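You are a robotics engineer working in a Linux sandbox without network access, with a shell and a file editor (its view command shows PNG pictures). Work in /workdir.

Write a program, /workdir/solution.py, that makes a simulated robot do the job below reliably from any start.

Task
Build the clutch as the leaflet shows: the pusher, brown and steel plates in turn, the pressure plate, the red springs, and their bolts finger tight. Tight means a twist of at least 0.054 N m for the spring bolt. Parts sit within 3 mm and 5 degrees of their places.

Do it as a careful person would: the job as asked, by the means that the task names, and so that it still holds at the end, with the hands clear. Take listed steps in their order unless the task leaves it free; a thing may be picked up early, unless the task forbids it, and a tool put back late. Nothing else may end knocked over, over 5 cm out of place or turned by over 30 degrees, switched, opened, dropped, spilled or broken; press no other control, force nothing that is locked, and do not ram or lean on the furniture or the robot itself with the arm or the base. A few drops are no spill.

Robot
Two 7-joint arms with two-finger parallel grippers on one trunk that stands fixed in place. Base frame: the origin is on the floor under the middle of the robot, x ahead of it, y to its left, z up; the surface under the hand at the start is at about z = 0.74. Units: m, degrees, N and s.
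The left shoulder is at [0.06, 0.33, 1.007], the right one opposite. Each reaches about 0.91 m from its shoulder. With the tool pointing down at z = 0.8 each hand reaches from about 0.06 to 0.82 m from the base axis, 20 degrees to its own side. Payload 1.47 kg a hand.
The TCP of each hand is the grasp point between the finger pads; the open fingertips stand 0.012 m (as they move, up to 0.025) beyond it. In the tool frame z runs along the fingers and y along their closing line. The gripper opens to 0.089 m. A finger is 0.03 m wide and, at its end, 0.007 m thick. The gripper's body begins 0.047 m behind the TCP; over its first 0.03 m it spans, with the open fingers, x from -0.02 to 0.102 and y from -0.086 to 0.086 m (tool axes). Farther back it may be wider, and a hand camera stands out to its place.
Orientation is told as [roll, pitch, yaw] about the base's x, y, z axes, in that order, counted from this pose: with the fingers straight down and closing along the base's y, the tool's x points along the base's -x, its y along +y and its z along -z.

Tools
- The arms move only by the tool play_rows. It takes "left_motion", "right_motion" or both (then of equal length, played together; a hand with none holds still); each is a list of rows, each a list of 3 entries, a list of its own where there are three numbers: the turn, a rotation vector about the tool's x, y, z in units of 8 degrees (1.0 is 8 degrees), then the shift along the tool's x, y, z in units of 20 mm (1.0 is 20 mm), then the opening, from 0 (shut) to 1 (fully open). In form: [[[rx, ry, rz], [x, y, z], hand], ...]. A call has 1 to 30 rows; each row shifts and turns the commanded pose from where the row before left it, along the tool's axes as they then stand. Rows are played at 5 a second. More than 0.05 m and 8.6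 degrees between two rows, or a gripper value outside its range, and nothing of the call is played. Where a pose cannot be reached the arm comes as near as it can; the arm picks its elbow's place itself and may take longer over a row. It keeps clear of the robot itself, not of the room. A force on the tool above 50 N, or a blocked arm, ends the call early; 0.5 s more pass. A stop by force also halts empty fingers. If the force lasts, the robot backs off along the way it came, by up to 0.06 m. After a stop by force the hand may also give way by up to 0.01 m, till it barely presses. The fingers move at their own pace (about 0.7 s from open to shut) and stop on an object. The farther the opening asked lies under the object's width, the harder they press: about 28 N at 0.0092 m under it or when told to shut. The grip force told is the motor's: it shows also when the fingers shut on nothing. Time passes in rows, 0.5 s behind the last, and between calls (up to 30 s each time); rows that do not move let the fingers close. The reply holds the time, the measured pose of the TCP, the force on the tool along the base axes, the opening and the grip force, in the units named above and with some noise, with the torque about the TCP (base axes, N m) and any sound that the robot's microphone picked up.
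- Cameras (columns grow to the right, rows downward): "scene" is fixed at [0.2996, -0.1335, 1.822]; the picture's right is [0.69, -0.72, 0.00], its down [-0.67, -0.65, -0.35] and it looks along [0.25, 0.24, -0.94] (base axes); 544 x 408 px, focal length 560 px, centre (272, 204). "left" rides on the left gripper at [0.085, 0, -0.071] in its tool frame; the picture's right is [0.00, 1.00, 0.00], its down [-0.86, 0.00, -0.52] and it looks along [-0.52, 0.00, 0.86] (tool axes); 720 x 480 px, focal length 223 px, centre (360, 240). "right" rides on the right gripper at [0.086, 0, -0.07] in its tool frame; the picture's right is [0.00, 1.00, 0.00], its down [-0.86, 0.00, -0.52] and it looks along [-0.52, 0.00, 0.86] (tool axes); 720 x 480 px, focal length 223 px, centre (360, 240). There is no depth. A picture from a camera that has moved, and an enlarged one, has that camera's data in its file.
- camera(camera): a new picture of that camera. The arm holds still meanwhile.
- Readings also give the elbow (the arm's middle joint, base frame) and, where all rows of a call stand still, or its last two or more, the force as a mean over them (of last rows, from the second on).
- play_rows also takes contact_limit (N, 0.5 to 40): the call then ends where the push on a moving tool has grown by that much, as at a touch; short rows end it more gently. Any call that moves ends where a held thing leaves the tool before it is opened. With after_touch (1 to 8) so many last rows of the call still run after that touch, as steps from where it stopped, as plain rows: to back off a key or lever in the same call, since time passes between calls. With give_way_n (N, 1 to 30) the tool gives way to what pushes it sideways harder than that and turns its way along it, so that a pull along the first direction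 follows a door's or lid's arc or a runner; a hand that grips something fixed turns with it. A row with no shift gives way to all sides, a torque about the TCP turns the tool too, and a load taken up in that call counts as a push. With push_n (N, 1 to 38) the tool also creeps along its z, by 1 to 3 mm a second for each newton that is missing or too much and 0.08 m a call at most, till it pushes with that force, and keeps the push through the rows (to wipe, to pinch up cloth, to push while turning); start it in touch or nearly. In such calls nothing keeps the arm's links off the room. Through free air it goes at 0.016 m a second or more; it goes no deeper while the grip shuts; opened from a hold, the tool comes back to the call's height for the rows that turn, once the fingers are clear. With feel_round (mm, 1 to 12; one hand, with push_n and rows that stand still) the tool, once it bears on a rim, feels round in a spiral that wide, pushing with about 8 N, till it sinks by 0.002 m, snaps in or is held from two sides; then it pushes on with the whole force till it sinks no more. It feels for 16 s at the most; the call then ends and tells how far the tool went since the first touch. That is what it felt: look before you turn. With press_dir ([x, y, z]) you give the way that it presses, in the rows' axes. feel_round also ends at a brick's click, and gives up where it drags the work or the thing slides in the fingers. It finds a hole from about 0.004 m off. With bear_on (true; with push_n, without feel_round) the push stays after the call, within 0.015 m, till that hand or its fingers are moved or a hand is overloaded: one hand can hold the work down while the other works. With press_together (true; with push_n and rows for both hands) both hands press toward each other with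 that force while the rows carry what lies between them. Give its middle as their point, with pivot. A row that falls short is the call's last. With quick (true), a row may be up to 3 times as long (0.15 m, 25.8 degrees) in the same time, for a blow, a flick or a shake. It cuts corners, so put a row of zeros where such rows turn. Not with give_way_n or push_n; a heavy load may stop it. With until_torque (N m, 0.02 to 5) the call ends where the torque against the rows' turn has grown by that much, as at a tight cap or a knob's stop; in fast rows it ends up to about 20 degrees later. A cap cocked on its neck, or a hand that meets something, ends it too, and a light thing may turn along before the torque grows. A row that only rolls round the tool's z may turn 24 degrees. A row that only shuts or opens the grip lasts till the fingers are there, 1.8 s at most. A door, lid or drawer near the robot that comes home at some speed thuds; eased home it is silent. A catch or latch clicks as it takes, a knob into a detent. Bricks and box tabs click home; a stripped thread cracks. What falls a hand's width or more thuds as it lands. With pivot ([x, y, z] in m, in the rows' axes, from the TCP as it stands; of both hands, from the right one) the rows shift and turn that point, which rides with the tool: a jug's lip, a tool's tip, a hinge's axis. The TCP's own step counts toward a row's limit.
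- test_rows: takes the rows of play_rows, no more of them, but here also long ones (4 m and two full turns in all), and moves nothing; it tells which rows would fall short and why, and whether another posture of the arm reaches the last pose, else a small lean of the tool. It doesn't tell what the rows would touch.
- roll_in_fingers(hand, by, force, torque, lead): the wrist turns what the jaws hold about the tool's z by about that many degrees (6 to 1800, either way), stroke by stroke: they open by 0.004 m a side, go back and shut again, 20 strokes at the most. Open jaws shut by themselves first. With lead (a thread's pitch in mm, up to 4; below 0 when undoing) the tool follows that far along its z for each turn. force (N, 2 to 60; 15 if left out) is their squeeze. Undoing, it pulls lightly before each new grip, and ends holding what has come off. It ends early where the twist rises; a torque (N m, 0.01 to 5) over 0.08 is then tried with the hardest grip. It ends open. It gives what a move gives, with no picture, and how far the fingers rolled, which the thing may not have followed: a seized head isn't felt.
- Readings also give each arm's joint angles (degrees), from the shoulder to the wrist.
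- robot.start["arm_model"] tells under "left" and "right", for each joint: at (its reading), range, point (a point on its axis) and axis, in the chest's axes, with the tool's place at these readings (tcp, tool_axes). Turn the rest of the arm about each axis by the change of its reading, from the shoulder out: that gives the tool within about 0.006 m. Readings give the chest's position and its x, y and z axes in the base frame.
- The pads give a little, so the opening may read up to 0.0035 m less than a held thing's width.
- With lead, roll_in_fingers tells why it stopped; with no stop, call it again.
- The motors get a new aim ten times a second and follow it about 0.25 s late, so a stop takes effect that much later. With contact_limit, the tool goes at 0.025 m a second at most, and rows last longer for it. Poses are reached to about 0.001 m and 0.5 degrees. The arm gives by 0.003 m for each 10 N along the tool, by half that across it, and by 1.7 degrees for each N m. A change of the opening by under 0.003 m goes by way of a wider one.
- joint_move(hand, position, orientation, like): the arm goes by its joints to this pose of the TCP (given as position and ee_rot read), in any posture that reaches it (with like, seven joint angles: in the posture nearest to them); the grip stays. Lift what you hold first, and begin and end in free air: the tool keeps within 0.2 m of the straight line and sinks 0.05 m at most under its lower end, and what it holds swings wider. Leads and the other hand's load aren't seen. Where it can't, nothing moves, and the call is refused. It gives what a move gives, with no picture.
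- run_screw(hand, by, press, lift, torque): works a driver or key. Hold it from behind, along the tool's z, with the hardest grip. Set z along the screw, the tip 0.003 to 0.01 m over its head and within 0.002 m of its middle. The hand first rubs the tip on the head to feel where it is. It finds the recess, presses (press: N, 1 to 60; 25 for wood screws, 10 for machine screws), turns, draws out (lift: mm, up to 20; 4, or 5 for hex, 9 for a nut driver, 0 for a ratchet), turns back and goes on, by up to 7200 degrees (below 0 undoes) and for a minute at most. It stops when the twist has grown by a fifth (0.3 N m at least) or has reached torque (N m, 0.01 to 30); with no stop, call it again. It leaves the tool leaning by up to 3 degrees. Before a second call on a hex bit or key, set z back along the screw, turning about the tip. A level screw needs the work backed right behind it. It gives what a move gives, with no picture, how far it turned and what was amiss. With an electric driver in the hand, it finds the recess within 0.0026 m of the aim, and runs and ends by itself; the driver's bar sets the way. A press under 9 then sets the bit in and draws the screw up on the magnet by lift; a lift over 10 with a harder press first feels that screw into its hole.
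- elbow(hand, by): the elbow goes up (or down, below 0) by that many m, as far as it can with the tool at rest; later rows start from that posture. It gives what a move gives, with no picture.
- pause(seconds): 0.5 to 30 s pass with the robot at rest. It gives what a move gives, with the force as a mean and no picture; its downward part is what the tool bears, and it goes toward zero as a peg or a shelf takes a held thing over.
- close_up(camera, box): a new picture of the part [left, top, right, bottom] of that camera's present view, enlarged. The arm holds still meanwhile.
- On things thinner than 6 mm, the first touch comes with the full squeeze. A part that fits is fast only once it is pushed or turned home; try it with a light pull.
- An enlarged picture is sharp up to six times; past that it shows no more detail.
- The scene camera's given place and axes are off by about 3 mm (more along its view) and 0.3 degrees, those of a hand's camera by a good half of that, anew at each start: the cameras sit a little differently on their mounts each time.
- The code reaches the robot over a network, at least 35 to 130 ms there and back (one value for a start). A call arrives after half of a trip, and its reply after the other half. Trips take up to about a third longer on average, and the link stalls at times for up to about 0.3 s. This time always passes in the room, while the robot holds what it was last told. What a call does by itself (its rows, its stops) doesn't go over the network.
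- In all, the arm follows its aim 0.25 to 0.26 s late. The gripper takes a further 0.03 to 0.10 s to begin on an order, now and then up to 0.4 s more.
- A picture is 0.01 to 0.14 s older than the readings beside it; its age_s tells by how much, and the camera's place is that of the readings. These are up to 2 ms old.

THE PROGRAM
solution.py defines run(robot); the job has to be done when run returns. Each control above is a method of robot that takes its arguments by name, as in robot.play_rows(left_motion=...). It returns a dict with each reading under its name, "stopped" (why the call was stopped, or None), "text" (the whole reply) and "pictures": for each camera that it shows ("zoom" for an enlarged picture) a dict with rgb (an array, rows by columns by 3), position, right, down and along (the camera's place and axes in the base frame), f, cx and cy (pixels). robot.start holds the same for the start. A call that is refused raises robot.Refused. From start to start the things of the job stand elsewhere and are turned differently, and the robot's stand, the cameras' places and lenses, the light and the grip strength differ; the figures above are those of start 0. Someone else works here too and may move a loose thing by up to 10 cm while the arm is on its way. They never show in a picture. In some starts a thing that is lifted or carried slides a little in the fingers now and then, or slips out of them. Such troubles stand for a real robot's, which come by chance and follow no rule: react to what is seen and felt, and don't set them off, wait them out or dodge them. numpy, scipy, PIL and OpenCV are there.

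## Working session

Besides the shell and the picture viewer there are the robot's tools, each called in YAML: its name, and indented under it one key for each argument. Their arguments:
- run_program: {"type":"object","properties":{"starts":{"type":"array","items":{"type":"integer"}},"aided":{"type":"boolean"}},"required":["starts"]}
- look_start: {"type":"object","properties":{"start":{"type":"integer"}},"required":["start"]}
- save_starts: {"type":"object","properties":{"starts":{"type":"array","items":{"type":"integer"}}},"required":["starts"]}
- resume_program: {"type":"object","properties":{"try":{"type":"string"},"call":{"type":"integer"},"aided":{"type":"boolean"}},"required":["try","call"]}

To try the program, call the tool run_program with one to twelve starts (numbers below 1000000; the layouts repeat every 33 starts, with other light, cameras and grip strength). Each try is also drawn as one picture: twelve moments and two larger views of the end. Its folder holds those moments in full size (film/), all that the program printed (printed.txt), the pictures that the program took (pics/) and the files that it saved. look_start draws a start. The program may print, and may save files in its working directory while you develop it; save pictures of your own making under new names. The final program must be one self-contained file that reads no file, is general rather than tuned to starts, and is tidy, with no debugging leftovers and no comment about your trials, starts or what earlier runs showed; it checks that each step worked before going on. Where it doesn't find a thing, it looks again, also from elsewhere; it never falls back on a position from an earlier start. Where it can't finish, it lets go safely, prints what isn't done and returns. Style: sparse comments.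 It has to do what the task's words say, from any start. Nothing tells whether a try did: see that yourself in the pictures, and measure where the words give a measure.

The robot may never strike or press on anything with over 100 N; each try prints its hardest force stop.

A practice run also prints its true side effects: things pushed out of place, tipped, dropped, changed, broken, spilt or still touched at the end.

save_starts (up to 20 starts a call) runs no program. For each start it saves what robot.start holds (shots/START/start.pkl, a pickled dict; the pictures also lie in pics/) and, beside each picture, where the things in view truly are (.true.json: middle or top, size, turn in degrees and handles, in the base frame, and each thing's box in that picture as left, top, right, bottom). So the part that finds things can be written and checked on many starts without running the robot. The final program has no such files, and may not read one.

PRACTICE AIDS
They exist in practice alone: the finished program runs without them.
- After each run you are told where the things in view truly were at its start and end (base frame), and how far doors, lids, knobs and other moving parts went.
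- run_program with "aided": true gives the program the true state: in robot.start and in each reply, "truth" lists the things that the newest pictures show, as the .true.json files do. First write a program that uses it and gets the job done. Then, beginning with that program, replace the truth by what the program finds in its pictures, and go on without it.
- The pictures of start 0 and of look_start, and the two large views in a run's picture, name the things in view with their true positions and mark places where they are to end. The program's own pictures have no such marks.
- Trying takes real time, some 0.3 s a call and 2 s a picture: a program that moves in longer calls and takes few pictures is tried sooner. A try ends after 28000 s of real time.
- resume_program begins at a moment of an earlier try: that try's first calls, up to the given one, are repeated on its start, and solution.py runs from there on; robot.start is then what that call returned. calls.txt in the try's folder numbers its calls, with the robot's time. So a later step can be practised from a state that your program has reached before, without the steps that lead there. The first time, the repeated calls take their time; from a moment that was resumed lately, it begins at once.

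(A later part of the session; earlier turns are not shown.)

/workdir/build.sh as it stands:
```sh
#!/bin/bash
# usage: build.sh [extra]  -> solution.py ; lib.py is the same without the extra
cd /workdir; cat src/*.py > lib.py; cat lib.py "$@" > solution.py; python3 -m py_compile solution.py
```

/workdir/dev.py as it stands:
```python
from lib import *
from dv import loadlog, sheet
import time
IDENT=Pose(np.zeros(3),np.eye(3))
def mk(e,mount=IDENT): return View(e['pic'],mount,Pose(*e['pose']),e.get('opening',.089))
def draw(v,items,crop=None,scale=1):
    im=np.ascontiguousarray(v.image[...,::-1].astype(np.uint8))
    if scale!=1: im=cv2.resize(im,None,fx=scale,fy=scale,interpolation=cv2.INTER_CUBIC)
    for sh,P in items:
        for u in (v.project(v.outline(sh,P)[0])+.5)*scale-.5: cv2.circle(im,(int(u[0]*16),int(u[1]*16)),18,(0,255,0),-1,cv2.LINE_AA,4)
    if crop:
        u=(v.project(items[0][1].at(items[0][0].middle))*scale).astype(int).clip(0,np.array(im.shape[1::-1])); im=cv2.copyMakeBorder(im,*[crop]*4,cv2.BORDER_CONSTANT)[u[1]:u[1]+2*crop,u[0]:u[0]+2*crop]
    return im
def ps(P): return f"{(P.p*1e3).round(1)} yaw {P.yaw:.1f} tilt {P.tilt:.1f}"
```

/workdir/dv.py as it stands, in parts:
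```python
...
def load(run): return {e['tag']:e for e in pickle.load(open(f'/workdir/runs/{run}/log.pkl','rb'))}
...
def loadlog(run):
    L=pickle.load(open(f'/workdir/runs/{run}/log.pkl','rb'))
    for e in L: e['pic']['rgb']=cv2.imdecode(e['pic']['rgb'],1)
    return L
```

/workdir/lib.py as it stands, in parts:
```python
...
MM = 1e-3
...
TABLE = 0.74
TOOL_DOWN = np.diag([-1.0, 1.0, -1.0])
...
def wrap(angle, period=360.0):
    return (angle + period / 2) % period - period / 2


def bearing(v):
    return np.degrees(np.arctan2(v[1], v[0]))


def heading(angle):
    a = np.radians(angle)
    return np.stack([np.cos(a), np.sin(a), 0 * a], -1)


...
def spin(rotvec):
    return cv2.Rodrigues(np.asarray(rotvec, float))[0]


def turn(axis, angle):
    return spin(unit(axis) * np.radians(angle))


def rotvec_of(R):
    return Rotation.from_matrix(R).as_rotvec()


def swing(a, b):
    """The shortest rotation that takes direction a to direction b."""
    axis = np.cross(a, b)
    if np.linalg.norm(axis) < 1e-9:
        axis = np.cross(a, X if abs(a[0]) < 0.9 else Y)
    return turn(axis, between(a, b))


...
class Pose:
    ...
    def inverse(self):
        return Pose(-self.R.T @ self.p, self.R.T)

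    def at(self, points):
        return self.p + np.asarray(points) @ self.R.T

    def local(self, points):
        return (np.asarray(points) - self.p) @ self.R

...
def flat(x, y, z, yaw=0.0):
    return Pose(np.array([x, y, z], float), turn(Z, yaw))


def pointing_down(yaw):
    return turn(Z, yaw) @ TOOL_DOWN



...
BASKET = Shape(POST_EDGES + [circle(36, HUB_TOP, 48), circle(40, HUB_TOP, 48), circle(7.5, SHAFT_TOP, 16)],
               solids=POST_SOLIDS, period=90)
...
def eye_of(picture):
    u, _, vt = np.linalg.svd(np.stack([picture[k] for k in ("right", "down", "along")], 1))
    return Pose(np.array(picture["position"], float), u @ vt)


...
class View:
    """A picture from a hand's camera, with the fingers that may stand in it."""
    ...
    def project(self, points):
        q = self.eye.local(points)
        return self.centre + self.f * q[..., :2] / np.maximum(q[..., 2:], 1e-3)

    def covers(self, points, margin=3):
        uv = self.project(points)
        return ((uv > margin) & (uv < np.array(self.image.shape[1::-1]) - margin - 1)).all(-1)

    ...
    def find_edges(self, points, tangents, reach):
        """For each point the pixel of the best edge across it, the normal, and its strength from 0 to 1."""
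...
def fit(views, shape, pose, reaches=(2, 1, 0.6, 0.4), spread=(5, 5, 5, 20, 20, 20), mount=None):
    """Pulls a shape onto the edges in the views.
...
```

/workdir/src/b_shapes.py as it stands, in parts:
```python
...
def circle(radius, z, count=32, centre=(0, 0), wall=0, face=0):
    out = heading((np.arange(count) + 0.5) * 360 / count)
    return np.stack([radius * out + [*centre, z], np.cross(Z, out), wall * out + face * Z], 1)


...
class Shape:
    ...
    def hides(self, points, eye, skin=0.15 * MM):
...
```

View /workdir/v/b.png

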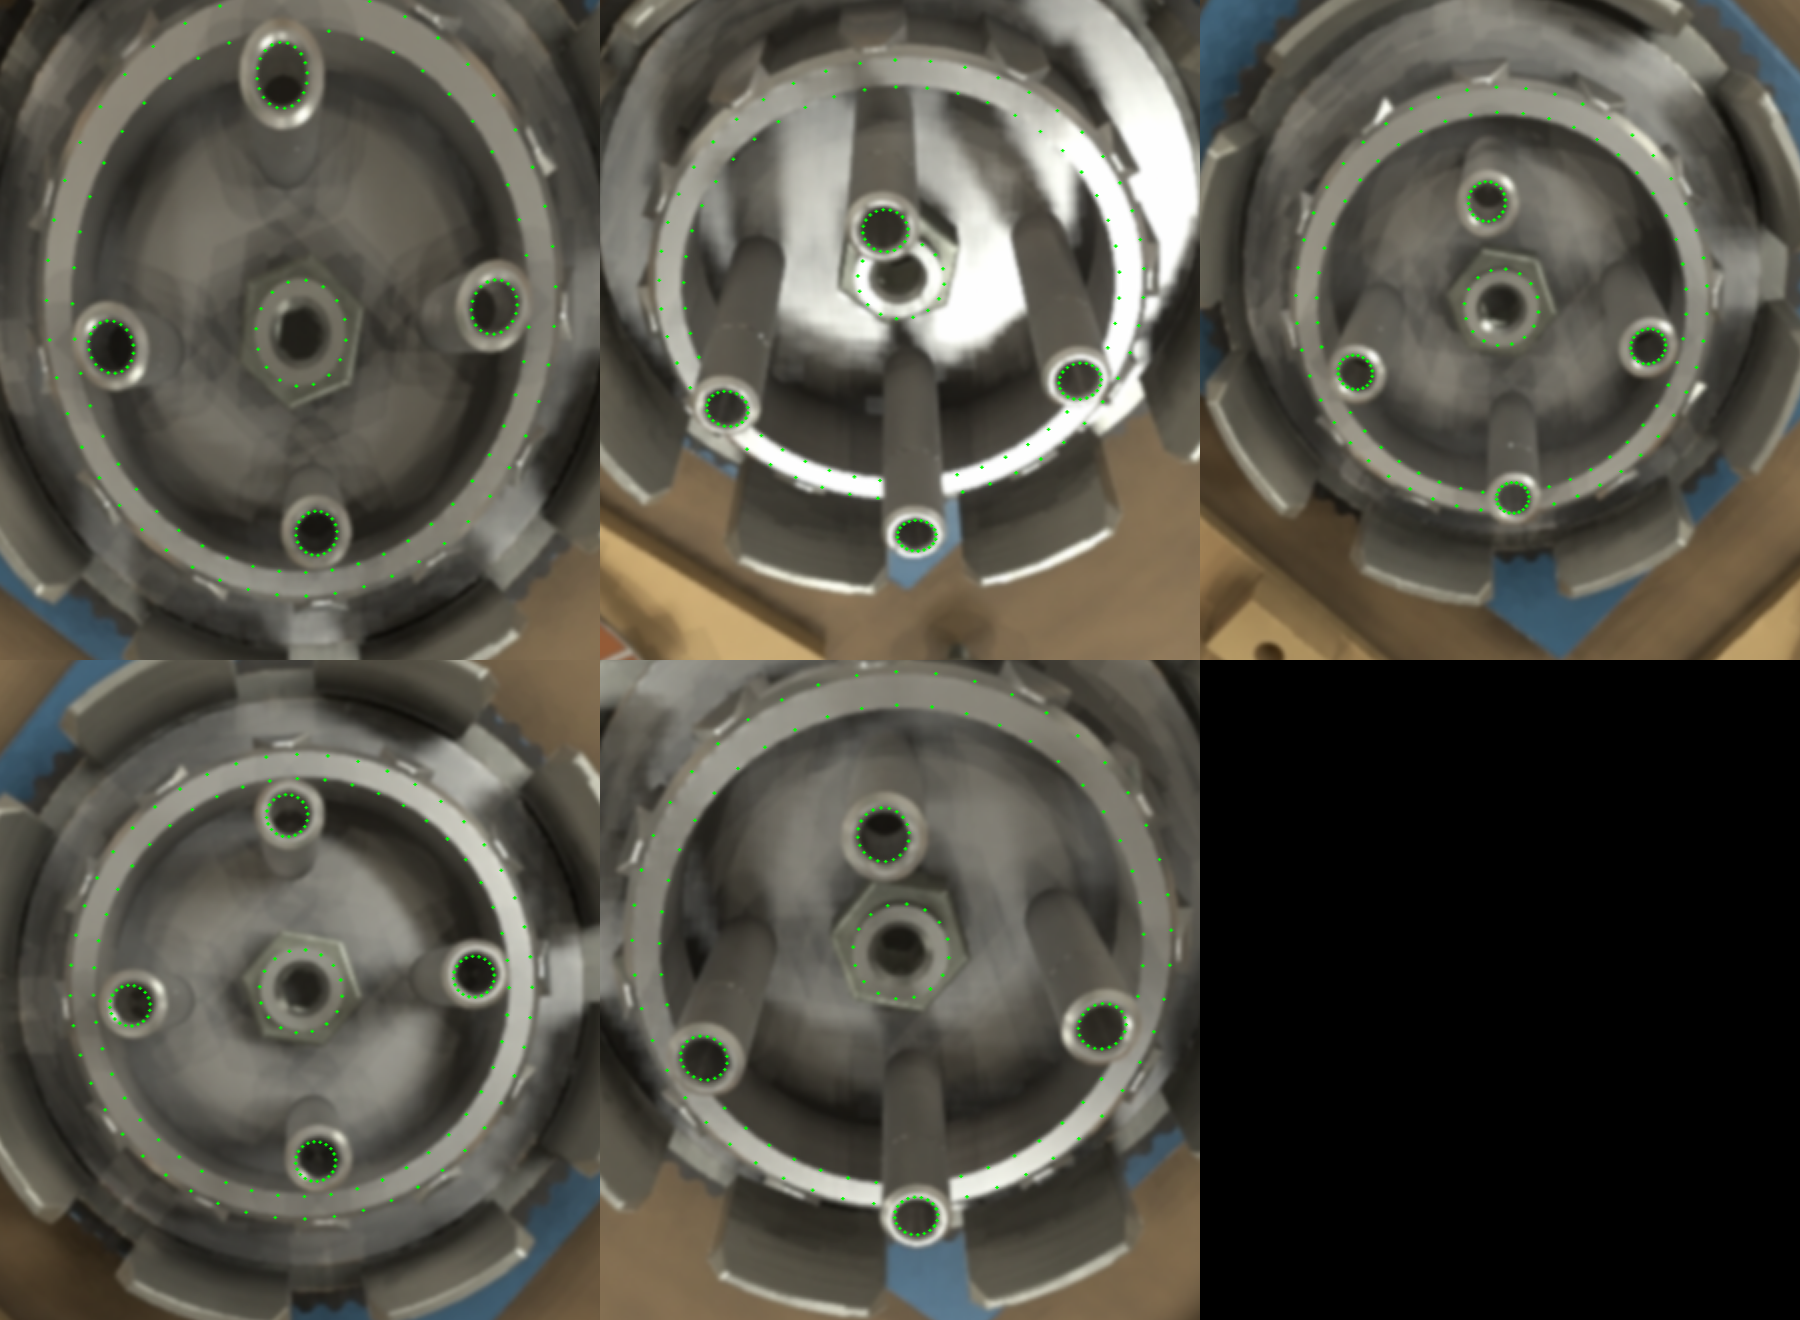

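```bash
cd /workdir; cat > t5.py <<'E'
from dev import *
import pickle
from scipy.optimize import least_squares
M=pickle.load(open('mounts.pkl','rb'))
def pts(d):
    P=[tuple(d['R']*heading(45+90*k)[:2]) for k in range(4)]
    return np.concatenate([circle(d['hr'],d['hz'],20,p) for p in P]+[circle(d['ri'],d['z'],48),circle(d['ro'],d['z'],48),circle(d['sr'],d['sz'],16)])*np.array([MM,1,1])[:,None]
d0=dict(R=25.46,hr=3,hz=94.9,ri=36,ro=40,z=65,sr=7.5,sz=56)
for r in ('010_start0','010_start31','010_start21','010_start14'):
  L=loadlog(r)
  for h in ('left','right'):
    E=[e for e in L if e['tag']=='basket' and e['hand']==h]
    t=[t for e in E for t in e['truth'] if t['name']=='clutch basket'][0]
    V=[mk(e,Pose(*M[r,h])) for e in E]; P=fit(V,BASKET,flat(*t['centre'][:2],TABLE,t['yaw']),(2,1,.5),(5,5,.02,.01,.01,5))
    obs=[]; e0=pts(d0)
    for v in V:
        Q=fit([v],BASKET,P,(2,1.5,1,.6,.4),(5,5,5,1,1,5))
        X_=Q.at(e0[:,0]); ok=~BASKET.hides(e0[:,0],Q.local(v.eye.p))&v.covers(X_)
        f,n,w=v.find_edges(X_,e0[:,1]@Q.R.T,.0005); obs.append((f,n,w*ok))
    for free in ([],['f'],list(d0)[:2]+list(d0)[3:5]+['hz','sr','sz']):
        f0=[v.f for v in V]
        def res(x,split=False):
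            d=dict(d0); fs=1
            for k,q in zip(free,x[10:]):
                if k=='f': fs=1+q/100
                else: d[k]+=q
            B=flat(*(P.p+x[6:9]*MM),P.yaw+x[9]); m=Pose(x[:3]*MM,spin(np.radians(x[3:6]))); out=[]; X_=B.at(pts(d)[:,0])
            for v,(f,n,w),ff in zip(V,obs,f0):
                v.eye=v.nominal@m; v.f=ff*fs; out.append((((v.project(X_)-f)*n).sum(1)*w)[w>.3]); v.f=ff
            if split: return [round(float(np.median(abs(o))),2) for o in out]
            return np.concatenate(out+[x[:6]/[1.7,1.7,3.5,.2,.2,.2]*.3])
        s=least_squares(res,np.zeros(10+len(free)),loss='cauchy',f_scale=.4)
        print(r[9:],h[0],s.x[:6].round(2),(P.p*1e3+s.x[6:9]).round(1),round(P.yaw+s.x[9],2),dict(zip(free,s.x[10:].round(2).tolist())),res(s.x,True))
E
python3 t5.py
```

```text
0 l [ 1.48  0.09 -3.16  0.25 -0.09  0.24] [464.  119.3 740.4] 179.78 {} [0.53, 0.45, 0.4, 0.38, 0.4]
0 l [ 1.35 -0.27 -1.22  0.14 -0.06  0.27] [464.  119.3 740.2] 179.74 {'f': -1.22} [0.53, 0.52, 0.33, 0.4, 0.4]
0 l [ 1.31  0.05 -2.85  0.23 -0.05  0.24] [464.  119.3 740.9] 179.8 {'R': -0.17, 'hr': -0.0, 'ri': -0.36, 'ro': -0.13, 'hz': -0.25, 'sr': -0.06, 'sz': 0.21} [0.3, 0.56, 0.27, 0.26, 0.26]
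0 r [ 0.91  2.73  3.75  0.15 -0.14 -0.15] [464.2 118.9 739.6] 179.93 {} [0.55, 0.42, 0.45, 0.64, 0.45]
0 r [ 1.12  2.31  5.86  0.01 -0.21 -0.17] [464.2 118.8 739.5] 179.93 {'f': -1.48} [0.58, 0.34, 0.3, 0.5, 0.46]
0 r [ 1.27  2.66  4.02  0.13 -0.25 -0.15] [464.3 118.8 739.9] 179.94 {'R': -0.1, 'hr': 0.07, 'ri': -0.3, 'ro': -0.08, 'hz': -0.29, 'sr': -0.02, 'sz': 0.21} [0.27, 0.32, 0.4, 0.49, 0.32]
31 l [-0.47  1.1  -0.26  0.01 -0.38  0.25] [528.1  58.8 741.6] -90.18 {} [0.38, 1.13, 0.41, 0.54, 1.02]
31 l [-0.47  0.64  2.04 -0.1  -0.39  0.33] [528.   58.7 741.3] -90.21 {'f': -1.49} [0.44, 1.3, 0.32, 0.47, 0.45]
31 l [-0.91  0.51  0.23 -0.14 -0.25  0.31] [528.   58.9 743. ] -90.17 {'R': -0.23, 'hr': -0.02, 'ri': -0.55, 'ro': -0.39, 'hz': -1.13, 'sr': -0.1, 'sz': 0.17} [0.17, 1.97, 0.24, 0.24, 0.24]
31 r [-0.2  -1.01 -2.84  0.02 -0.11 -0.24] [528.5  59.9 739.6] -89.84 {} [0.27, 1.13, 0.35, 0.38, 0.44]
31 r [-0.2  -1.   -2.87  0.03 -0.1  -0.24] [528.5  59.9 739.6] -89.84 {'f': 0.02} [0.27, 1.13, 0.34, 0.38, 0.43]
31 r [-0.06 -1.19 -2.8  -0.01 -0.13 -0.27] [528.4  59.9 739.7] -89.81 {'R': -0.0, 'hr': 0.06, 'ri': -0.11, 'ro': 0.06, 'hz': -0.53, 'sr': -0.03, 'sz': 0.12} [0.17, 1.42, 0.21, 0.33, 0.35]
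21 l [ 0.58  0.57 -1.    0.12 -0.05  0.4 ] [519.9 -68.8 739.7] -0.72 {} [0.4, 0.63, 0.4, 0.4, 0.34]
21 l [ 0.31  0.03  0.77 -0.06  0.03  0.41] [519.8 -68.7 739.7] -0.71 {'f': -1.24} [0.49, 0.55, 0.3, 0.31, 0.39]
21 l [ 0.09  0.12 -0.87 -0.04  0.09  0.38] [520.  -68.6 740.7] -0.67 {'R': -0.15, 'hr': 0.02, 'ri': -0.35, 'ro': -0.22, 'hz': -0.79, 'sr': -0.06, 'sz': -0.24} [0.29, 0.4, 0.31, 0.26, 0.23]
21 r [-0.03 -1.33  1.92  0.02  0.02  0.22] [520.3 -68.2 739.4] -0.48 {} [0.4, 0.53, 0.52, 0.42, 0.48]
21 r [-0.05 -1.12  1.    0.09  0.02  0.23] [520.3 -68.2 739.5] -0.46 {'f': 0.64} [0.4, 0.46, 0.59, 0.36, 0.42]
21 r [-0.3  -1.1   1.86  0.09  0.1   0.23] [520.3 -68.1 739.3] -0.47 {'R': -0.04, 'hr': 0.07, 'ri': -0.09, 'ro': 0.14, 'hz': 0.5, 'sr': 0.02, 'sz': -0.01} [0.33, 0.47, 0.41, 0.32, 0.3]
14 l [-0.55  0.53  2.87  0.15  0.25 -0.08] [527.6  61.3 739.9] -89.87 {} [0.55, 0.37, 0.31, 0.57, 0.29]
14 l [-0.71 -0.24  5.54 -0.08  0.29 -0.04] [527.6  61.4 739.8] -89.93 {'f': -1.74} [0.46, 0.31, 0.25, 0.36, 0.33]
14 l [-0.65  0.5   3.19  0.15  0.26 -0.04] [527.6  61.4 740.2] -89.93 {'R': -0.13, 'hr': 0.03, 'ri': -0.28, 'ro': -0.14, 'hz': -0.05, 'sr': -0.06, 'sz': 0.0} [0.53, 0.21, 0.26, 0.41, 0.17]
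14 r [ 0.88  1.46  2.55 -0.04  0.06 -0.05] [527.1  60.7 739.1] -90.03 {} [0.29, 0.38, 0.28, 0.38, 0.38]
14 r [ 0.93  1.34  3.09 -0.08  0.05 -0.06] [527.1  60.7 739.1] -90.03 {'f': -0.38} [0.3, 0.39, 0.26, 0.39, 0.38]
14 r [ 1.07  1.31  2.54 -0.1   0.   -0.03] [527.1  60.6 739.5] -90.06 {'R': -0.04, 'hr': 0.04, 'ri': -0.18, 'ro': -0.03, 'hz': -0.51, 'sr': -0.04, 'sz': 0.19} [0.15, 0.34, 0.19, 0.42, 0.22]
```

```bash
cd /workdir; python3 - <<'E'
import pickle, numpy as np
np.set_printoptions(precision=4,suppress=True)
for s in (0,7):
    d=pickle.load(open(f'shots/{s}/start.pkl','rb'))
    print({k:v for k,v in d.items() if k not in('pictures','text','truth')} if s==0 else d['chest position'])
    print({k:v for k,v in d['pictures']['left'].items() if k!='rgb'})
E
```

```text
{'stopped': None, 't': 0.0, 'left_position': [0.4587, 0.2302, 1.0204], 'left_ee_rot': [0.0, 0.0, 0.0], 'left_wrist_force': [0.6, -0.6, -0.5], 'left_torque': [0.0, 0.01, -0.04], 'left_grip_width': 0.0889, 'left_grasp_force': 0.0, 'left_joint angles': [75.8, -23.2, -52.9, 121.0, -19.1, 74.4, -149.5], 'left_elbow': [0.0793, 0.422, 1.2906], 'right_position': [0.4342, -0.1597, 1.019], 'right_ee_rot': [0.0, 0.0, 0.0], 'right_wrist_force': [0.3, 0.2, -0.7], 'right_torque': [0.0, -0.01, 0.01], 'right_grip_width': 0.0889, 'right_grasp_force': 0.1, 'right_joint angles': [83.0, -21.8, -50.7, 121.3, -17.4, 73.6, -140.6], 'right_elbow': [0.09, -0.4124, 1.2931], 'chest position': [0.0, -0.0, 1.0069], 'chest axes': [[1.0, 0.0004, 0.0], [-0.0004, 1.0, 0.0], [0.0, 0.0, 1.0]], 'arm_model': {'left': {'at': [75.75, -23.24, -52.91, 120.98, -19.08, 74.4, -149.46], 'range': [[-175.0, 175.0], [-116.0, 118.0], [-175.0, 175.0], [-3.0, 181.0], [-175.0, 175.0], [-95.0, 178.0], [-175.0, 175.0]], 'point': [[0.06, 0.33, 0.0], [0.06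, 0.33, 0.0], [0.0315, 0.4421, 0.2692], [0.0793, 0.4242, 0.2817], [0.3933, 0.2685, 0.2602], [0.3933, 0.2685, 0.2602], [0.4588, 0.23, 0.1632]], 'axis': [[0.0, 0.0, -1.0], [0.9692, 0.2461, 0.0], [0.0971, -0.3825, -0.9188], [0.4041, 0.8588, -0.3148], [-0.8298, 0.489, 0.2689], [0.5077, 0.8615, 0.0001], [-0.0001, -0.0001, 1.0]], 'slides': [False, False, False, False, False, False, False], 'tcp': [0.4588, 0.23, 0.0134], 'tool_axes': [[-1.0, -0.0004, -0.0001], [-0.0004, 1.0, 0.0001], [0.0001, 0.0001, -1.0]]}, 'right': {'at': [83.0, -21.79, -50.72, 121.3, -17.43, 73.63, -140.6], 'range': [[-175.0, 175.0], [-116.0, 118.0], [-175.0, 175.0], [-3.0, 181.0], [-175.0, 175.0], [-95.0, 178.0], [-175.0, 175.0]], 'point': [[0.06, -0.33, 0.0], [0.06, -0.33, 0.0], [0.0468, -0.4379, 0.2721], [0.0909, -0.4123, 0.2844], [0.3755, -0.2082, 0.2589], [0.3755, -0.2082, 0.2589], [0.4342, -0.16, 0.1619]], 'axis': [[0.0, 0.0, 1.0], [-0.9926, 0.1218, 0.0], [-0.0452, -0.3684, 0.9286], [-0.5408, 0.7906, 0.2873], [0.7411, 0.6094, -0.2817], [-0.6351, 0.7724, -0.0001], [0.0001, 0.0, -1.0]], 'slides': [False, False, False, False, False, False, False], 'tcp': [0.4343, -0.16, 0.0121], 'tool_axes': [[-1.0, -0.0004, -0.0001], [-0.0004, 1.0, 0.0], [0.0001, 0.0, -1.0]]}}}
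{'position': array([0.3726, 0.2306, 1.0902]), 'right': array([-0.0003,  1.    ,  0.0012]), 'down': array([ 0.8559, -0.0003,  0.5173]), 'along': array([ 0.5173,  0.0012, -0.8559]), 'f': 223.1, 'cx': 360.0, 'cy': 240.0, 'age_s': 0.032}
[0.0001, 0.0001, 1.0071]
{'position': array([0.3015, 0.255 , 1.1534]), 'right': array([0.0012, 1.    , 0.0026]), 'down': array([ 0.856 , -0.0024,  0.5169]), 'along': array([ 0.5169,  0.0016, -0.856 ]), 'f': 223.1, 'cx': 360.0, 'cy': 240.0, 'age_s': 0.091}
```

```bash
cd /workdir; python3 - <<'E'
import pickle, numpy as np
np.set_printoptions(precision=4,suppress=True)
for s in range(0,33,3):
    d=pickle.load(open(f'shots/{s}/start.pkl','rb')); P=d['pictures']
    print(s,[(P[k]['f'],P[k]['cx'],P[k]['cy']) for k in ('left','right','scene')],P['scene']['position'],d['left_position'],d['left_ee_rot'],d['right_position'],d['right_ee_rot'])
E
cat > src/d_arms.py <<'E'

# ---------------------------------------------------------------- arms

FULLY_OPEN = 0.089
TRAVEL_HEIGHT = TABLE + 0.17


class Arm:
    """One arm with its gripper and camera; `latest` holds the readings that both arms share."""

    def __init__(self, robot, name, latest):
        self.robot, self.name, self.latest = robot, name, latest
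        self.side = 1 if name == "left" else -1
        self.shoulder = np.array(latest["chest position"]) + [0.06, 0.33 * self.side, 0]
        self.opening = FULLY_OPEN
        self.lens = robot.start["pictures"][name]
        self.camera = self.pose.inverse() @ eye_of(self.lens)
        self.mount = flat(0, 0, 0)

    @property
    def pose(self):
        R = Rotation.from_euler("xyz", self.latest[f"{self.name}_ee_rot"], degrees=True).as_matrix()
        return Pose(np.array(self.latest[f"{self.name}_position"]), R @ TOOL_DOWN)

    @property
    def width(self):
        return self.latest[f"{self.name}_grip_width"]

    @property
    def force(self):
        return np.array(self.latest[f"{self.name}_wrist_force"])

    def call(self, tool, **arguments):
        reply = getattr(self.robot, tool)(**arguments)
        self.latest.update(reply)
        return reply

    def outward(self, point):
        return bearing(point - self.shoulder)

    def stretch(self, pose):
        """The distance from shoulder to wrist that a pose asks for."""
        d = pose.local(self.shoulder) + 0.247 * Z
        return np.hypot(np.hypot(d[0], d[1]) - 0.076, d[2])

    def posture(self, pose):
        """The tool's swing out of the vertical, and its yaw counted from the camera facing outward."""
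        S = swing(-Z, pose.axis)
        yaw = bearing((S.T @ pose.R @ TOOL_DOWN)[:, 0]) - self.outward(pose.p) - 180
        return rotvec_of(S), wrap(yaw + 20 * self.side) - 20 * self.side

    def can_reach(self, pose):
        return 0.24 < self.stretch(pose) < 0.63 and -150 < self.posture(pose)[1] * self.side < 115

    def route(self, targets, step, turn_step):
        """Poses from here through the targets, never rolling the wrist through its stop."""
        poses = [self.pose]
        for end in targets:
            start = poses[-1]
            (s0, y0), (s1, y1) = self.posture(start), self.posture(end)
            y0, y1 = y0 + self.outward(start.p) + 180, y1 + self.outward(end.p) + 180
            turned = np.hypot(np.degrees(np.linalg.norm(s1 - s0)), y1 - y0)
            count = int(max(np.linalg.norm(end.p - start.p) / step, turned / turn_step)) + 1
            poses += [Pose(start.p + (end.p - start.p) * t, spin(s0 + (s1 - s0) * t) @ pointing_down(y0 + (y1 - y0) * t))
                      for t in np.arange(1, count + 1) / count]
        return poses

    def rows(self, steps):
        return [[(np.degrees(rotvec_of(s.R)) / 8).tolist(), (s.p / 0.02).tolist(), float(self.opening / FULLY_OPEN)]
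                for s in steps]

    def play(self, steps, **options):
        """Plays steps in the tool's frame and tells why they were cut short, if they were."""
        rows = self.rows(steps)
        for first in range(0, len(rows), 30):
            reply = self.call("play_rows", **{f"{self.name}_motion": rows[first:first + 30]}, **options)
            if reply["stopped"]:
                return reply["stopped"]
        return None

    def move(self, *targets, step=0.035, **options):
        poses = self.route(targets, step, 7.5)
        return self.play([a.inverse() @ b for a, b in zip(poses, poses[1:])], **options)

    def would_reach(self, *targets):
        poses = self.route(targets, 0.15, 30)
        rows = self.rows([a.inverse() @ b for a, b in zip(poses, poses[1:])])
        reply = self.robot.test_rows(**{f"{self.name}_motion": rows})
        return not any("fall short" in key for key in reply)

    def settle(self, target, within=0.4 * MM, tries=8):
        """Creeps up on a pose against the joints' friction."""
        for attempt in range(tries):
            error = self.pose.inverse() @ target
            twist = rotvec_of(error.R)
            twisted = np.degrees(np.linalg.norm(twist)) > 0.6
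            if np.linalg.norm(error.p * [1, 1, 0.6]) < within * (1 + attempt / tries) and not twisted:
                return
            gain = 0.45 if np.linalg.norm(error.p) < 1.5 * MM else 0.85
            self.play([Pose(gain * error.p, spin(0.7 * twist * twisted))])

    def grip(self, opening):
        self.opening = opening
        self.play([flat(0, 0, 0)] * 2)

    def look(self, point, radius):
        """An enlarged picture of what lies within radius of a point."""
        q = (self.pose @ self.camera).local(point)
        size = np.array(self.lens["rgb"].shape[1::-1])
        middle = self.lens["f"] * q[:2] / q[2] + [self.lens["cx"], self.lens["cy"]]
        half = np.clip(self.lens["f"] * radius * (q @ q) / q[2] ** 3, size[1] / 12, size[1] / 2) * size / size[1]
        middle = np.clip(middle, half, size - half)
        reply = self.robot.close_up(camera=self.name, box=np.r_[middle - half, middle + half].tolist())
        return View(reply["pictures"]["zoom"], self.mount, self.pose, self.width)
E
cat > exp1.py <<'E'

import pickle,time
def run(robot):
    latest=dict(robot.start); A={h:Arm(robot,h,latest) for h in ('left','right')}; log=[]
    real=robot.close_up
    def cu(**k):
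        r=real(**k); p=dict(r['pictures']['zoom']); p['rgb']=cv2.imencode('.png',p['rgb'])[1]; a=A[k['camera']]
        log.append(dict(tag='basket',hand=a.name,pic=p,pose=(a.pose.p,a.pose.R),opening=a.width,joints=latest[a.name+'_joint angles'],truth=r.get('truth'))); return r
    class R:
        def __getattr__(s,n): return cu if n=='close_up' else getattr(robot,n)
    for a in A.values(): a.robot=R()
    park={'left':Pose(np.array([.36,.42,1.08]),pointing_down(170)),'right':Pose(np.array([.36,-.38,1.08]),pointing_down(-170))}
    for h in A: A[h].move(park[h])
    B=np.array([t for t in robot.start['truth'] if t['name']=='clutch basket'][0]['centre'])+[0,0,.025]
    for h,a in A.items():
        out=a.outward(B)
        V=[(160,p,0) for p in ((.086,0,.11),(.086,0,.20),(.03,0,.11),(.05,.06,.11),(.05,-.06,.11),(.13,0,.13),(.03,0,.2))]
        V+=[(160,(.0,0,.11),30),(160,(.1,0,.11),-15)]+[(d,(.04,0,.11),0) for d in (250,205,115,70,35)]
        for i,(dy,pt,lean) in enumerate(V):
            Rm=pointing_down(out+a.side*dy)@turn(Y,lean); T=Pose(B-Rm@pt,Rm)
            s=a.move(T); p0=a.pose.p; a.look(B,.055)
            if i in (2,9): a.call('pause',seconds=1); print((a.pose.p-p0)*1e3); a.look(B,.055)
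            print(h,i,s,((a.pose.p-T.p)*1e3).round(1),a.can_reach(T),latest[h+'_joint angles'][-1])
        a.move(park[h])
    pickle.dump(log,open('log.pkl','wb'))
E
./build.sh exp1.py
```

```text
0 [(223.1, 360.0, 240.0), (223.1, 360.0, 240.0), (560.5, 272.0, 204.0)] [ 0.2996 -0.1335  1.822 ] [0.4587, 0.2302, 1.0204] [0.0, 0.0, 0.0] [0.4342, -0.1597, 1.019] [0.0, 0.0, 0.0]
3 [(223.1, 360.0, 240.0), (223.1, 360.0, 240.0), (504.2, 272.0, 204.0)] [0.2567 0.0262 1.8037] [0.4773, 0.2401, 1.0153] [0.0, -0.1, 0.1] [0.568, -0.269, 0.9986] [0.0, -0.1, 0.0]
6 [(223.1, 360.0, 240.0), (223.1, 360.0, 240.0), (462.0, 272.0, 204.0)] [ 0.3274 -0.0877  1.8702] [0.4215, 0.1913, 1.0499] [0.0, 0.0, 0.0] [0.4288, -0.174, 1.0173] [0.0, 0.0, 0.0]
9 [(223.1, 360.0, 240.0), (223.1, 360.0, 240.0), (532.4, 272.0, 204.0)] [0.3891 0.2292 1.8537] [0.4043, 0.2252, 1.0588] [0.0, 0.0, 0.1] [0.4803, -0.1032, 1.0505] [0.0, 0.0, 0.0]
12 [(223.1, 360.0, 240.0), (223.1, 360.0, 240.0), (538.6, 272.0, 204.0)] [ 0.311  -0.0372  1.828 ] [0.4635, 0.2649, 1.0133] [0.0, 0.0, 0.0] [0.3809, -0.0912, 1.0992] [0.0, 0.0, 0.0]
15 [(223.1, 360.0, 240.0), (223.1, 360.0, 240.0), (554.7, 272.0, 204.0)] [0.3567 0.1655 1.8378] [0.4095, 0.2152, 1.0343] [0.0, -0.1, 0.1] [0.3792, -0.0978, 1.0752] [0.0, 0.0, 0.0]
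18 [(223.1, 360.0, 240.0), (223.1, 360.0, 240.0), (549.6, 272.0, 204.0)] [0.3301 0.1194 1.8443] [0.4664, 0.2075, 1.0182] [0.0, 0.0, 0.0] [0.4358, -0.1566, 1.0648] [0.0, -0.1, 0.0]
21 [(223.1, 360.0, 240.0), (223.1, 360.0, 240.0), (517.3, 272.0, 204.0)] [ 0.3522 -0.2401  1.8419] [0.4504, 0.1068, 1.0346] [0.0, 0.0, 0.0] [0.4089, -0.2166, 1.0901] [0.0, 0.0, 0.1]
24 [(223.1, 360.0, 240.0), (223.1, 360.0, 240.0), (546.3, 272.0, 204.0)] [0.3493 0.0632 1.8495] [0.4101, 0.2145, 1.0588] [0.0, -0.1, 0.0] [0.3816, -0.0875, 1.0958] [0.0, 0.0, 0.0]
27 [(223.1, 360.0, 240.0), (223.1, 360.0, 240.0), (509.4, 272.0, 204.0)] [ 0.335  -0.2373  1.7911] [0.4089, 0.2167, 1.0887] [0.0, 0.0, 0.0] [0.4306, -0.1699, 1.0633] [0.0, -0.1, 0.0]
30 [(223.1, 360.0, 240.0), (223.1, 360.0, 240.0), (524.5, 272.0, 204.0)] [0.3746 0.0302 1.8844] [0.4389, 0.1467, 0.9978] [0.0, 0.0, 0.0] [0.4164, -0.2021, 1.031] [0.0, 0.0, 0.0]
```

run_program:
  starts: [31,0]
  aided: true

```text
start 31: the program ran to its end; ended at 84 s after 68 calls; force stops 0; side effects: none; picture: runs/011_start31/film.png
truly, at the start (base frame, m): clutch basket middle [0.528, 0.06, 0.788], turned -90.0 degrees; friction plate middle [0.523, 0.385, 0.761], turned -90.0 degrees; friction plate middle [0.523, 0.245, 0.761], turned -81.0 degrees; friction plate middle [0.663, 0.385, 0.761], turned -104.0 degrees; friction plate middle [0.663, 0.245, 0.761], turned -85.0 degrees; steel plate middle [0.519, -0.135, 0.761], turned -83.0 degrees; steel plate middle [0.521, -0.275, 0.761], turned -94.0 degrees; steel plate middle [0.659, -0.133, 0.761], turned -78.0 degrees; pressure plate middle [0.661, -0.273, 0.771], turned -80.0 degrees; clutch pusher middle [0.755, 0.096, 0.747], turned 3.0 degrees; clutch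 spring middle [0.78, 0.302, 0.753], turned -12.0 degrees; clutch spring middle [0.787, -0.184, 0.753], turned 53.0 degrees; clutch spring middle [0.671, 0.052, 0.761], turned 85.0 degrees; clutch spring middle [0.642, 0.012, 0.761], turned -49.0 degrees; spring bolt middle [0.659, 0.112, 0.76], turned -22.0 degrees; spring bolt middle [0.426, 0.156, 0.752], turned 12.0 degrees
truly, at the end (base frame, m): clutch basket middle [0.528, 0.06, 0.788], turned -90.0 degrees; friction plate middle [0.523, 0.385, 0.761], turned -90.0 degrees; friction plate middle [0.523, 0.245, 0.761], turned -81.0 degrees; friction plate middle [0.663, 0.385, 0.761], turned -104.0 degrees; friction plate middle [0.663, 0.245, 0.761], turned -85.0 degrees; steel plate middle [0.519, -0.135, 0.761], turned -83.0 degrees; steel plate middle [0.521, -0.275, 0.761], turned -94.0 degrees; steel plate middle [0.659, -0.133, 0.761], turned -78.0 degrees; pressure plate middle [0.661, -0.273, 0.771], turned -80.0 degrees; clutch pusher middle [0.755, 0.096, 0.747], turned 3.0 degrees; clutch spring middle [0.78, 0.302, 0.753], turned -12.0 degrees; clutch spring middle [0.787, -0.184, 0.753], turned 53.0 degrees; clutch spring middle [0.671, 0.052, 0.761], turned 85.0 degrees; clutch spring middle [0.642, 0.012, 0.761], turned -49.0 degrees; spring bolt middle [0.659, 0.112, 0.76], turned -22.0 degrees; spring bolt middle [0.426, 0.156, 0.752], turned 12.0 degrees
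left 0 None [ 1.3  0.4 -1.4] True -23.5
left 1 None [-1.   0.1 -0.6] True -23.8
[-0.5  0.4 -0.1]
left 2 None [-0.7  0.6  0.7] True -19.7
left 3 None [ 0.2 -0.9 -0.7] True -27.2
left 4 None [0.4 1.9 0.8] True -14.7
left 5 None [ 1.1 -0.9  0.4] True -26.8
left 6 None [ 0.1 -0.7 -0. ] True -20.2
left 7 None [ 0.9 -1.1  0.5] True -56.7
left 8 None [-1.9  0.8 -1.4] True -16.9
[-0.2  0.  -0.1]
left 9 None [ 0.5 -0.8  0.2] True 74.9
left 10 None [-0.9  0.5  0. ] True 27.7
left 11 None [ 0.1 -0.   0. ] True -66.5
left 12 None [0.1 0.4 0.8] True -110.3
left 13 None [ 0.5 -0.   0. ] True -141.7
right 0 None [0.7 0.  0.4] True -25.8
right 1 None [-0.8 -2.6 -0.7] True -25.3
[ 0.  -0.1 -0.2]
right 2 None [-0.2  3.   1.4] True -23.7
right 3 None [-0.2 -0.9 -1. ] True -18.1
right 4 None [ 1.3  0.5 -1.5] True -31.2
right 5 None [ 1.1 -0.7  0.5] True -26.2
right 6 None [-0.  -1.1  0.4] True -23.8
right 7 None [-0.1  1.8  1. ] True -53.4
right 8 None [-0.3 -1.7 -1. ] True -23.2
[-0.1 -0.1 -0.7]
right 9 None [ 0.6 -1.1 -0.2] True 66.2
right 10 None [-1.5  0.8 -0.2] True 21.7
right 11 None [ 0.4  0.6 -0.3] True -70.9
right 12 None [ 0.6 -0.2  0.7] True -112.7
right 13 None [-0.2 -0.6  0.1] True -144.2

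start 0: the program ran to its end; ended at 87 s after 68 calls; force stops 0; side effects: none; picture: runs/011_start0/film.png
truly, at the start (base frame, m): clutch basket middle [0.465, 0.119, 0.788], turned 180.0 degrees; friction plate middle [0.421, 0.454, 0.761], turned -69.0 degrees; friction plate middle [0.472, 0.324, 0.761], turned -60.0 degrees; friction plate middle [0.552, 0.505, 0.761], turned -83.0 degrees; friction plate middle [0.603, 0.374, 0.761], turned -64.0 degrees; steel plate middle [0.504, -0.086, 0.761], turned -81.0 degrees; steel plate middle [0.51, -0.226, 0.761], turned -92.0 degrees; steel plate middle [0.644, -0.08, 0.761], turned -76.0 degrees; pressure plate middle [0.65, -0.22, 0.771], turned -78.0 degrees; clutch pusher middle [0.758, 0.352, 0.751], turned -86.0 degrees; clutch spring middle [0.582, 0.091, 0.753], turned 64.0 degrees; clutch spring middle [0.676, 0.036, 0.761], turned 126.0 degrees; clutch spring middle [0.757, -0.027, 0.753], turned 117.0 degrees; clutch spring middle [0.585, 0.038, 0.753], turned 5.0 degrees; spring bolt middle [0.702, 0.071, 0.758], turned -115.0 degrees; spring bolt middle [0.698, 0.18, 0.76], turned -160.0 degrees
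truly, at the end (base frame, m): clutch basket middle [0.465, 0.119, 0.788], turned 180.0 degrees; friction plate middle [0.421, 0.454, 0.761], turned -69.0 degrees; friction plate middle [0.472, 0.324, 0.761], turned -60.0 degrees; friction plate middle [0.552, 0.505, 0.761], turned -83.0 degrees; friction plate middle [0.603, 0.374, 0.761], turned -64.0 degrees; steel plate middle [0.504, -0.086, 0.761], turned -81.0 degrees; steel plate middle [0.51, -0.226, 0.761], turned -92.0 degrees; steel plate middle [0.644, -0.08, 0.761], turned -76.0 degrees; pressure plate middle [0.65, -0.22, 0.771], turned -78.0 degrees; clutch pusher middle [0.758, 0.352, 0.751], turned -86.0 degrees; clutch spring middle [0.582, 0.091, 0.753], turned 64.0 degrees; clutch spring middle [0.676, 0.036, 0.761], turned 126.0 degrees; clutch spring middle [0.757, -0.027, 0.753], turned 117.0 degrees; clutch spring middle [0.585, 0.038, 0.753], turned 5.0 degrees; spring bolt middle [0.702, 0.071, 0.758], turned -115.0 degrees; spring bolt middle [0.698, 0.18, 0.76], turned -160.0 degrees
left 0 None [-0.2  0.1 -0.4] True -20.7
left 1 None [-0.1  0.6 -1.4] True -19.2
[-0.2  0.4 -0.1]
left 2 None [-0.5  0.1  1.4] True -20.0
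left 3 None [ 0.7  0.6 -0.7] True -28.9
left 4 None [ 0.  -1.1  0.6] True -11.6
left 5 None [ 0.4  0.5 -0.6] True -20.3
left 6 None [-0.   1.5  0.2] True -19.5
left 7 None [-0.5 -0.6  0.5] True -36.8
left 8 None [-0.3  0.1 -1.1] True -18.3
[-0.3  0.2 -0.3]
left 9 None [ 1.  -0.3  0. ] True 75.3
left 10 None [-0.7  0.   0.2] True 28.4
left 11 None [-0.1 -0.2 -0.4] True -69.6
left 12 None [ 0.9 -0.5  0.9] True -114.8
left 13 None [-0.9 -0.2  0.1] True -148.7
right 0 None [ 1.6 -0.3  2.7] True -24.3
right 1 None [0.3 1.6 0.3] True -23.9
[ 0.  -0.1 -0.1]
right 2 None [-0.3 -1.1 -0.6] True -22.9
right 3 None [-0.2  0.   0.1] True -16.6
right 4 None [ 0.9 -0.2  0.6] True -29.5
right 5 None [ 0.4 -0.1 -0.3] True -26.6
right 6 None [-0.4  0.7 -0.7] True -22.4
right 7 None [ 1.4 -0.3  0.6] True -54.3
right 8 None [-0.4 -0.1 -0.5] True -20.6
[0.7 0.4 0.7]
right 9 None [0.5 0.9 0.7] True 67.5
right 10 None [-1.1  0.9 -0.8] True 23.5
right 11 None [-0.1 -1.8  0.2] True -68.7
right 12 None [-0.2  0.2  0.8] True -112.0
right 13 None [-0.7 -0.1 -0.6] True -143.2
```

```bash
cd /workdir; cat > t5.py <<'E'
from dev import *
import pickle,sys
from scipy.optimize import least_squares
def pts(d):
    P=[tuple(d['R']*heading(45+90*k)[:2]) for k in range(4)]
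    return np.concatenate([circle(d['hr'],d['hz'],20,p) for p in P]+[circle(d['ri'],d['z'],48),circle(d['ro'],d['z'],48),circle(d['sr'],d['sz'],16)])*np.array([MM,1,1])[:,None]
d0=dict(R=25.46,hr=3,hz=94.9,ri=35.85,ro=40,z=65,sr=7.5,sz=56)
for r in ('011_start0','011_start31'):
  L=loadlog(r)
  for h in ('left','right'):
    E=[e for e in L if e['tag']=='basket' and e['hand']==h]
    t=[t for e in E for t in e['truth'] if t['name']=='clutch basket'][0]
    V=[mk(e) for e in E]; P,m=fit(V,BASKET,flat(*t['centre'][:2],TABLE,t['yaw']),(4,3,2,1.2,.7,.5),(5,5,1,.01,.01,5),IDENT)
    obs=[]; e0=pts(d0); dev=[]
    for v in V:
        Q=fit([v],BASKET,P,(2,1.5,1,.6,.4),(5,5,5,.01,.01,5))
        dev.append(np.r_[(Q.p-P.p)*1e3,wrap(Q.yaw-P.yaw)])
        X_=Q.at(e0[:,0]); ok=~BASKET.hides(e0[:,0],Q.local(v.eye.p))&v.covers(X_)
        f,n,w=v.find_edges(X_,e0[:,1]@Q.R.T,.0005); obs.append((f,n,w*ok))
    print(np.array(dev).T.round(1))
    for free in ([],['f'],['f','k'],list(d0)[:2]+list(d0)[3:5]+['hz','sr','sz']):
        f0=[v.f for v in V]
        def res(x,split=False):
            d=dict(d0); fs=1; kk=0
            for k,q in zip(free,x[10:]):
                if k=='f': fs=1+q/100
                elif k=='k': kk=q/100
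                else: d[k]+=q
            B=flat(*(P.p+x[6:9]*MM),P.yaw+x[9]); m=Pose(x[:3]*MM,spin(np.radians(x[3:6]))); out=[]; X_=B.at(pts(d)[:,0])
            for v,(f,n,w),ff in zip(V,obs,f0):
                q=(v.nominal@m).local(X_); q=q[:,:2]/q[:,2:]; uv=v.centre+ff*fs*q*(1+kk*(q*q).sum(1,keepdims=True))
                out.append((((uv-f)*n).sum(1)*w)[w>.3])
            if split: return round(float(np.median(abs(np.concatenate(out)))),3)
            return np.concatenate(out+[x[:6]/[1.7,1.7,3.5,.2,.2,.2]*.3])
        s=least_squares(res,np.zeros(10+len(free)),loss='cauchy',f_scale=.4)
        print(r[9:],h[0],s.x[:6].round(2),(P.p*1e3+s.x[6:9]).round(1),round(P.yaw+s.x[9],2),dict(zip(free,s.x[10:].round(2).tolist())),res(s.x,True))
E
cat src/*.py > lib.py; python3 t5.py
```

```text
[[ 0.2  0.   0.  -0.   0.2 -0.   0.2 -0.   0.   0.1 -0.2  0.  -0.2 -0.1
  -0.1  0.2]
 [-0.3 -0.1  0.1  0.   0.2  0.1 -0.2 -0.  -0.  -0.1 -0.  -0.  -0.  -0.
   0.1  0. ]
 [ 0.2  0.2 -0.3 -0.2 -0.  -0.1 -1.  -0.1  0.1  0.1 -0.3 -0.1 -0.3  0.
  -0.  -0.3]
 [-0.1 -0.1 -0.  -0.   0.1 -0.   0.1  0.1 -0.1 -0.1 -0.1 -0.1  0.1  0.1
   0.1  0.1]]
0 l [ 0.77 -0.52 -3.37  0.08  0.15  0.1 ] [464.2 119.4 740.2] -180.01 {} 0.373
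0 l [ 0.76 -0.39 -3.72  0.12  0.15  0.09] [464.2 119.4 740.2] -180.0 {'f': 0.23} 0.369
0 l [ 0.79  0.   -4.57  0.22  0.14  0.1 ] [464.2 119.4 740.2] -180.01 {'f': 0.6, 'k': 0.43} 0.353
0 l [ 0.79 -0.68 -3.46  0.03  0.14  0.1 ] [464.2 119.4 740.3] -180.01 {'R': -0.0, 'hr': -0.04, 'ri': -0.02, 'ro': 0.05, 'hz': -0.5, 'sr': -0.0, 'sz': 0.01} 0.302
[[-0.1 -0.1 -0.  -0.  -0.1 -0.   0.1  0.1 -0.   0.1  0.3 -0.   0.1  0.2
  -0.1  0.1]
 [-0.   0.  -0.1 -0.1 -0.1 -0.   0.  -0.   0.1  0.2  0.2 -0.1 -0.3  0.1
  -0.   0.1]
 [ 0.3  0.1 -0.1 -0.1 -0.2  0.3 -0.1 -0.1 -0.1 -0.1  0.2  0.  -0.1 -0.2
  -0.  -0.1]
 [-0.1 -0.1  0.   0.   0.1 -0.  -0.2 -0.   0.1 -0.1  0.   0.  -0.1  0.
   0.   0.1]]
0 r [ 0.27  2.82  2.42 -0.04  0.01 -0.  ] [464.6 118.7 740.7] 179.88 {} 0.392
0 r [ 0.27  2.87  2.3  -0.02  0.   -0.  ] [464.6 118.7 740.7] 179.88 {'f': 0.08} 0.387
0 r [ 0.27  2.94  2.15 -0.    0.   -0.  ] [464.6 118.7 740.7] 179.88 {'f': 0.15, 'k': 0.07} 0.387
0 r [ 0.31  2.75  2.28 -0.06 -0.   -0.02] [464.6 118.7 740.9] 179.89 {'R': -0.01, 'hr': -0.02, 'ri': 0.02, 'ro': 0.06, 'hz': -0.43, 'sr': -0.0, 'sz': -0.02} 0.33
[[-0.2  0.1 -0.2  0.1  0.6 -0.4  0.   0.1 -0.1  0.1 -0.2  0.1 -0.3  0.2
   0.2  0.1]
 [-0.   0.1 -0.2 -0.1  0.4 -0.6 -0.2 -0.3 -0.  -0.  -0.   0.2  0.6  0.1
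  -0.1  0.2]
 [-0.5  0.9  0.1  0.1  1.2 -0.1 -0.4  0.   0.4  0.1  0.1  0.1 -0.9  0.1
  -0.3 -0.6]
 [ 0.   0.1  0.   0.   0.1 -0.1  0.   0.  -0.1 -0.  -0.1 -0.   0.1  0.2
   0.1 -0.1]]
31 l [-1.16  0.09  0.6  -0.18 -0.    0.06] [527.8  59.  739.7] -89.91 {} 0.613
31 l [-1.14  0.43 -0.6  -0.06 -0.01  0.07] [527.8  59.  739.6] -89.91 {'f': 0.88} 0.588
31 l [-1.31  0.95 -1.41  0.08  0.04  0.08] [527.8  59.  739.7] -89.91 {'f': 1.24, 'k': 0.4} 0.578
31 l [-1.09 -0.32  0.3  -0.3  -0.03  0.07] [527.8  59.  739.4] -89.93 {'R': 0.13, 'hr': 0.01, 'ri': 0.14, 'ro': 0.21, 'hz': -0.66, 'sr': 0.02, 'sz': 0.07} 0.555
[[-0.1  0.  -0.1 -0.1  0.2  0.1  0.1 -0.   0.   0.1 -1.1 -0.   0.4  0.4
  -0.1  0.1]
 [-0.1 -0.2 -0.2 -0.2 -0.7  0.   0.3  0.2  0.   0.3  0.1  0.2 -0.2 -0.5
  -0.1  0. ]
 [-0.2  0.8 -0.4 -0.2  0.8 -0.   0.4 -0.1  0.1  0.  -1.6 -0.2  0.1 -0.1
  -0.9 -0.4]
 [ 0.1  0.1  0.   0.   0.1  0.1 -0.   0.   0.   0.   0.  -0.  -0.   0.
   0.   0. ]]
31 r [-0.6  -0.99 -3.4  -0.05 -0.01 -0.11] [528.4  59.9 740.6] -89.89 {} 0.598
31 r [-0.63 -0.85 -3.97 -0.01  0.   -0.1 ] [528.4  59.9 740.6] -89.88 {'f': 0.35} 0.585
31 r [-0.42 -0.08 -4.54  0.2  -0.07 -0.11] [528.4  59.9 740.7] -89.89 {'f': 0.49, 'k': 0.8} 0.551
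31 r [-0.62 -1.22 -3.37 -0.12 -0.01 -0.1 ] [528.4  59.9 741.1] -89.89 {'R': -0.04, 'hr': 0.0, 'ri': -0.08, 'ro': -0.07, 'hz': -0.81, 'sr': -0.06, 'sz': 0.03} 0.568
```

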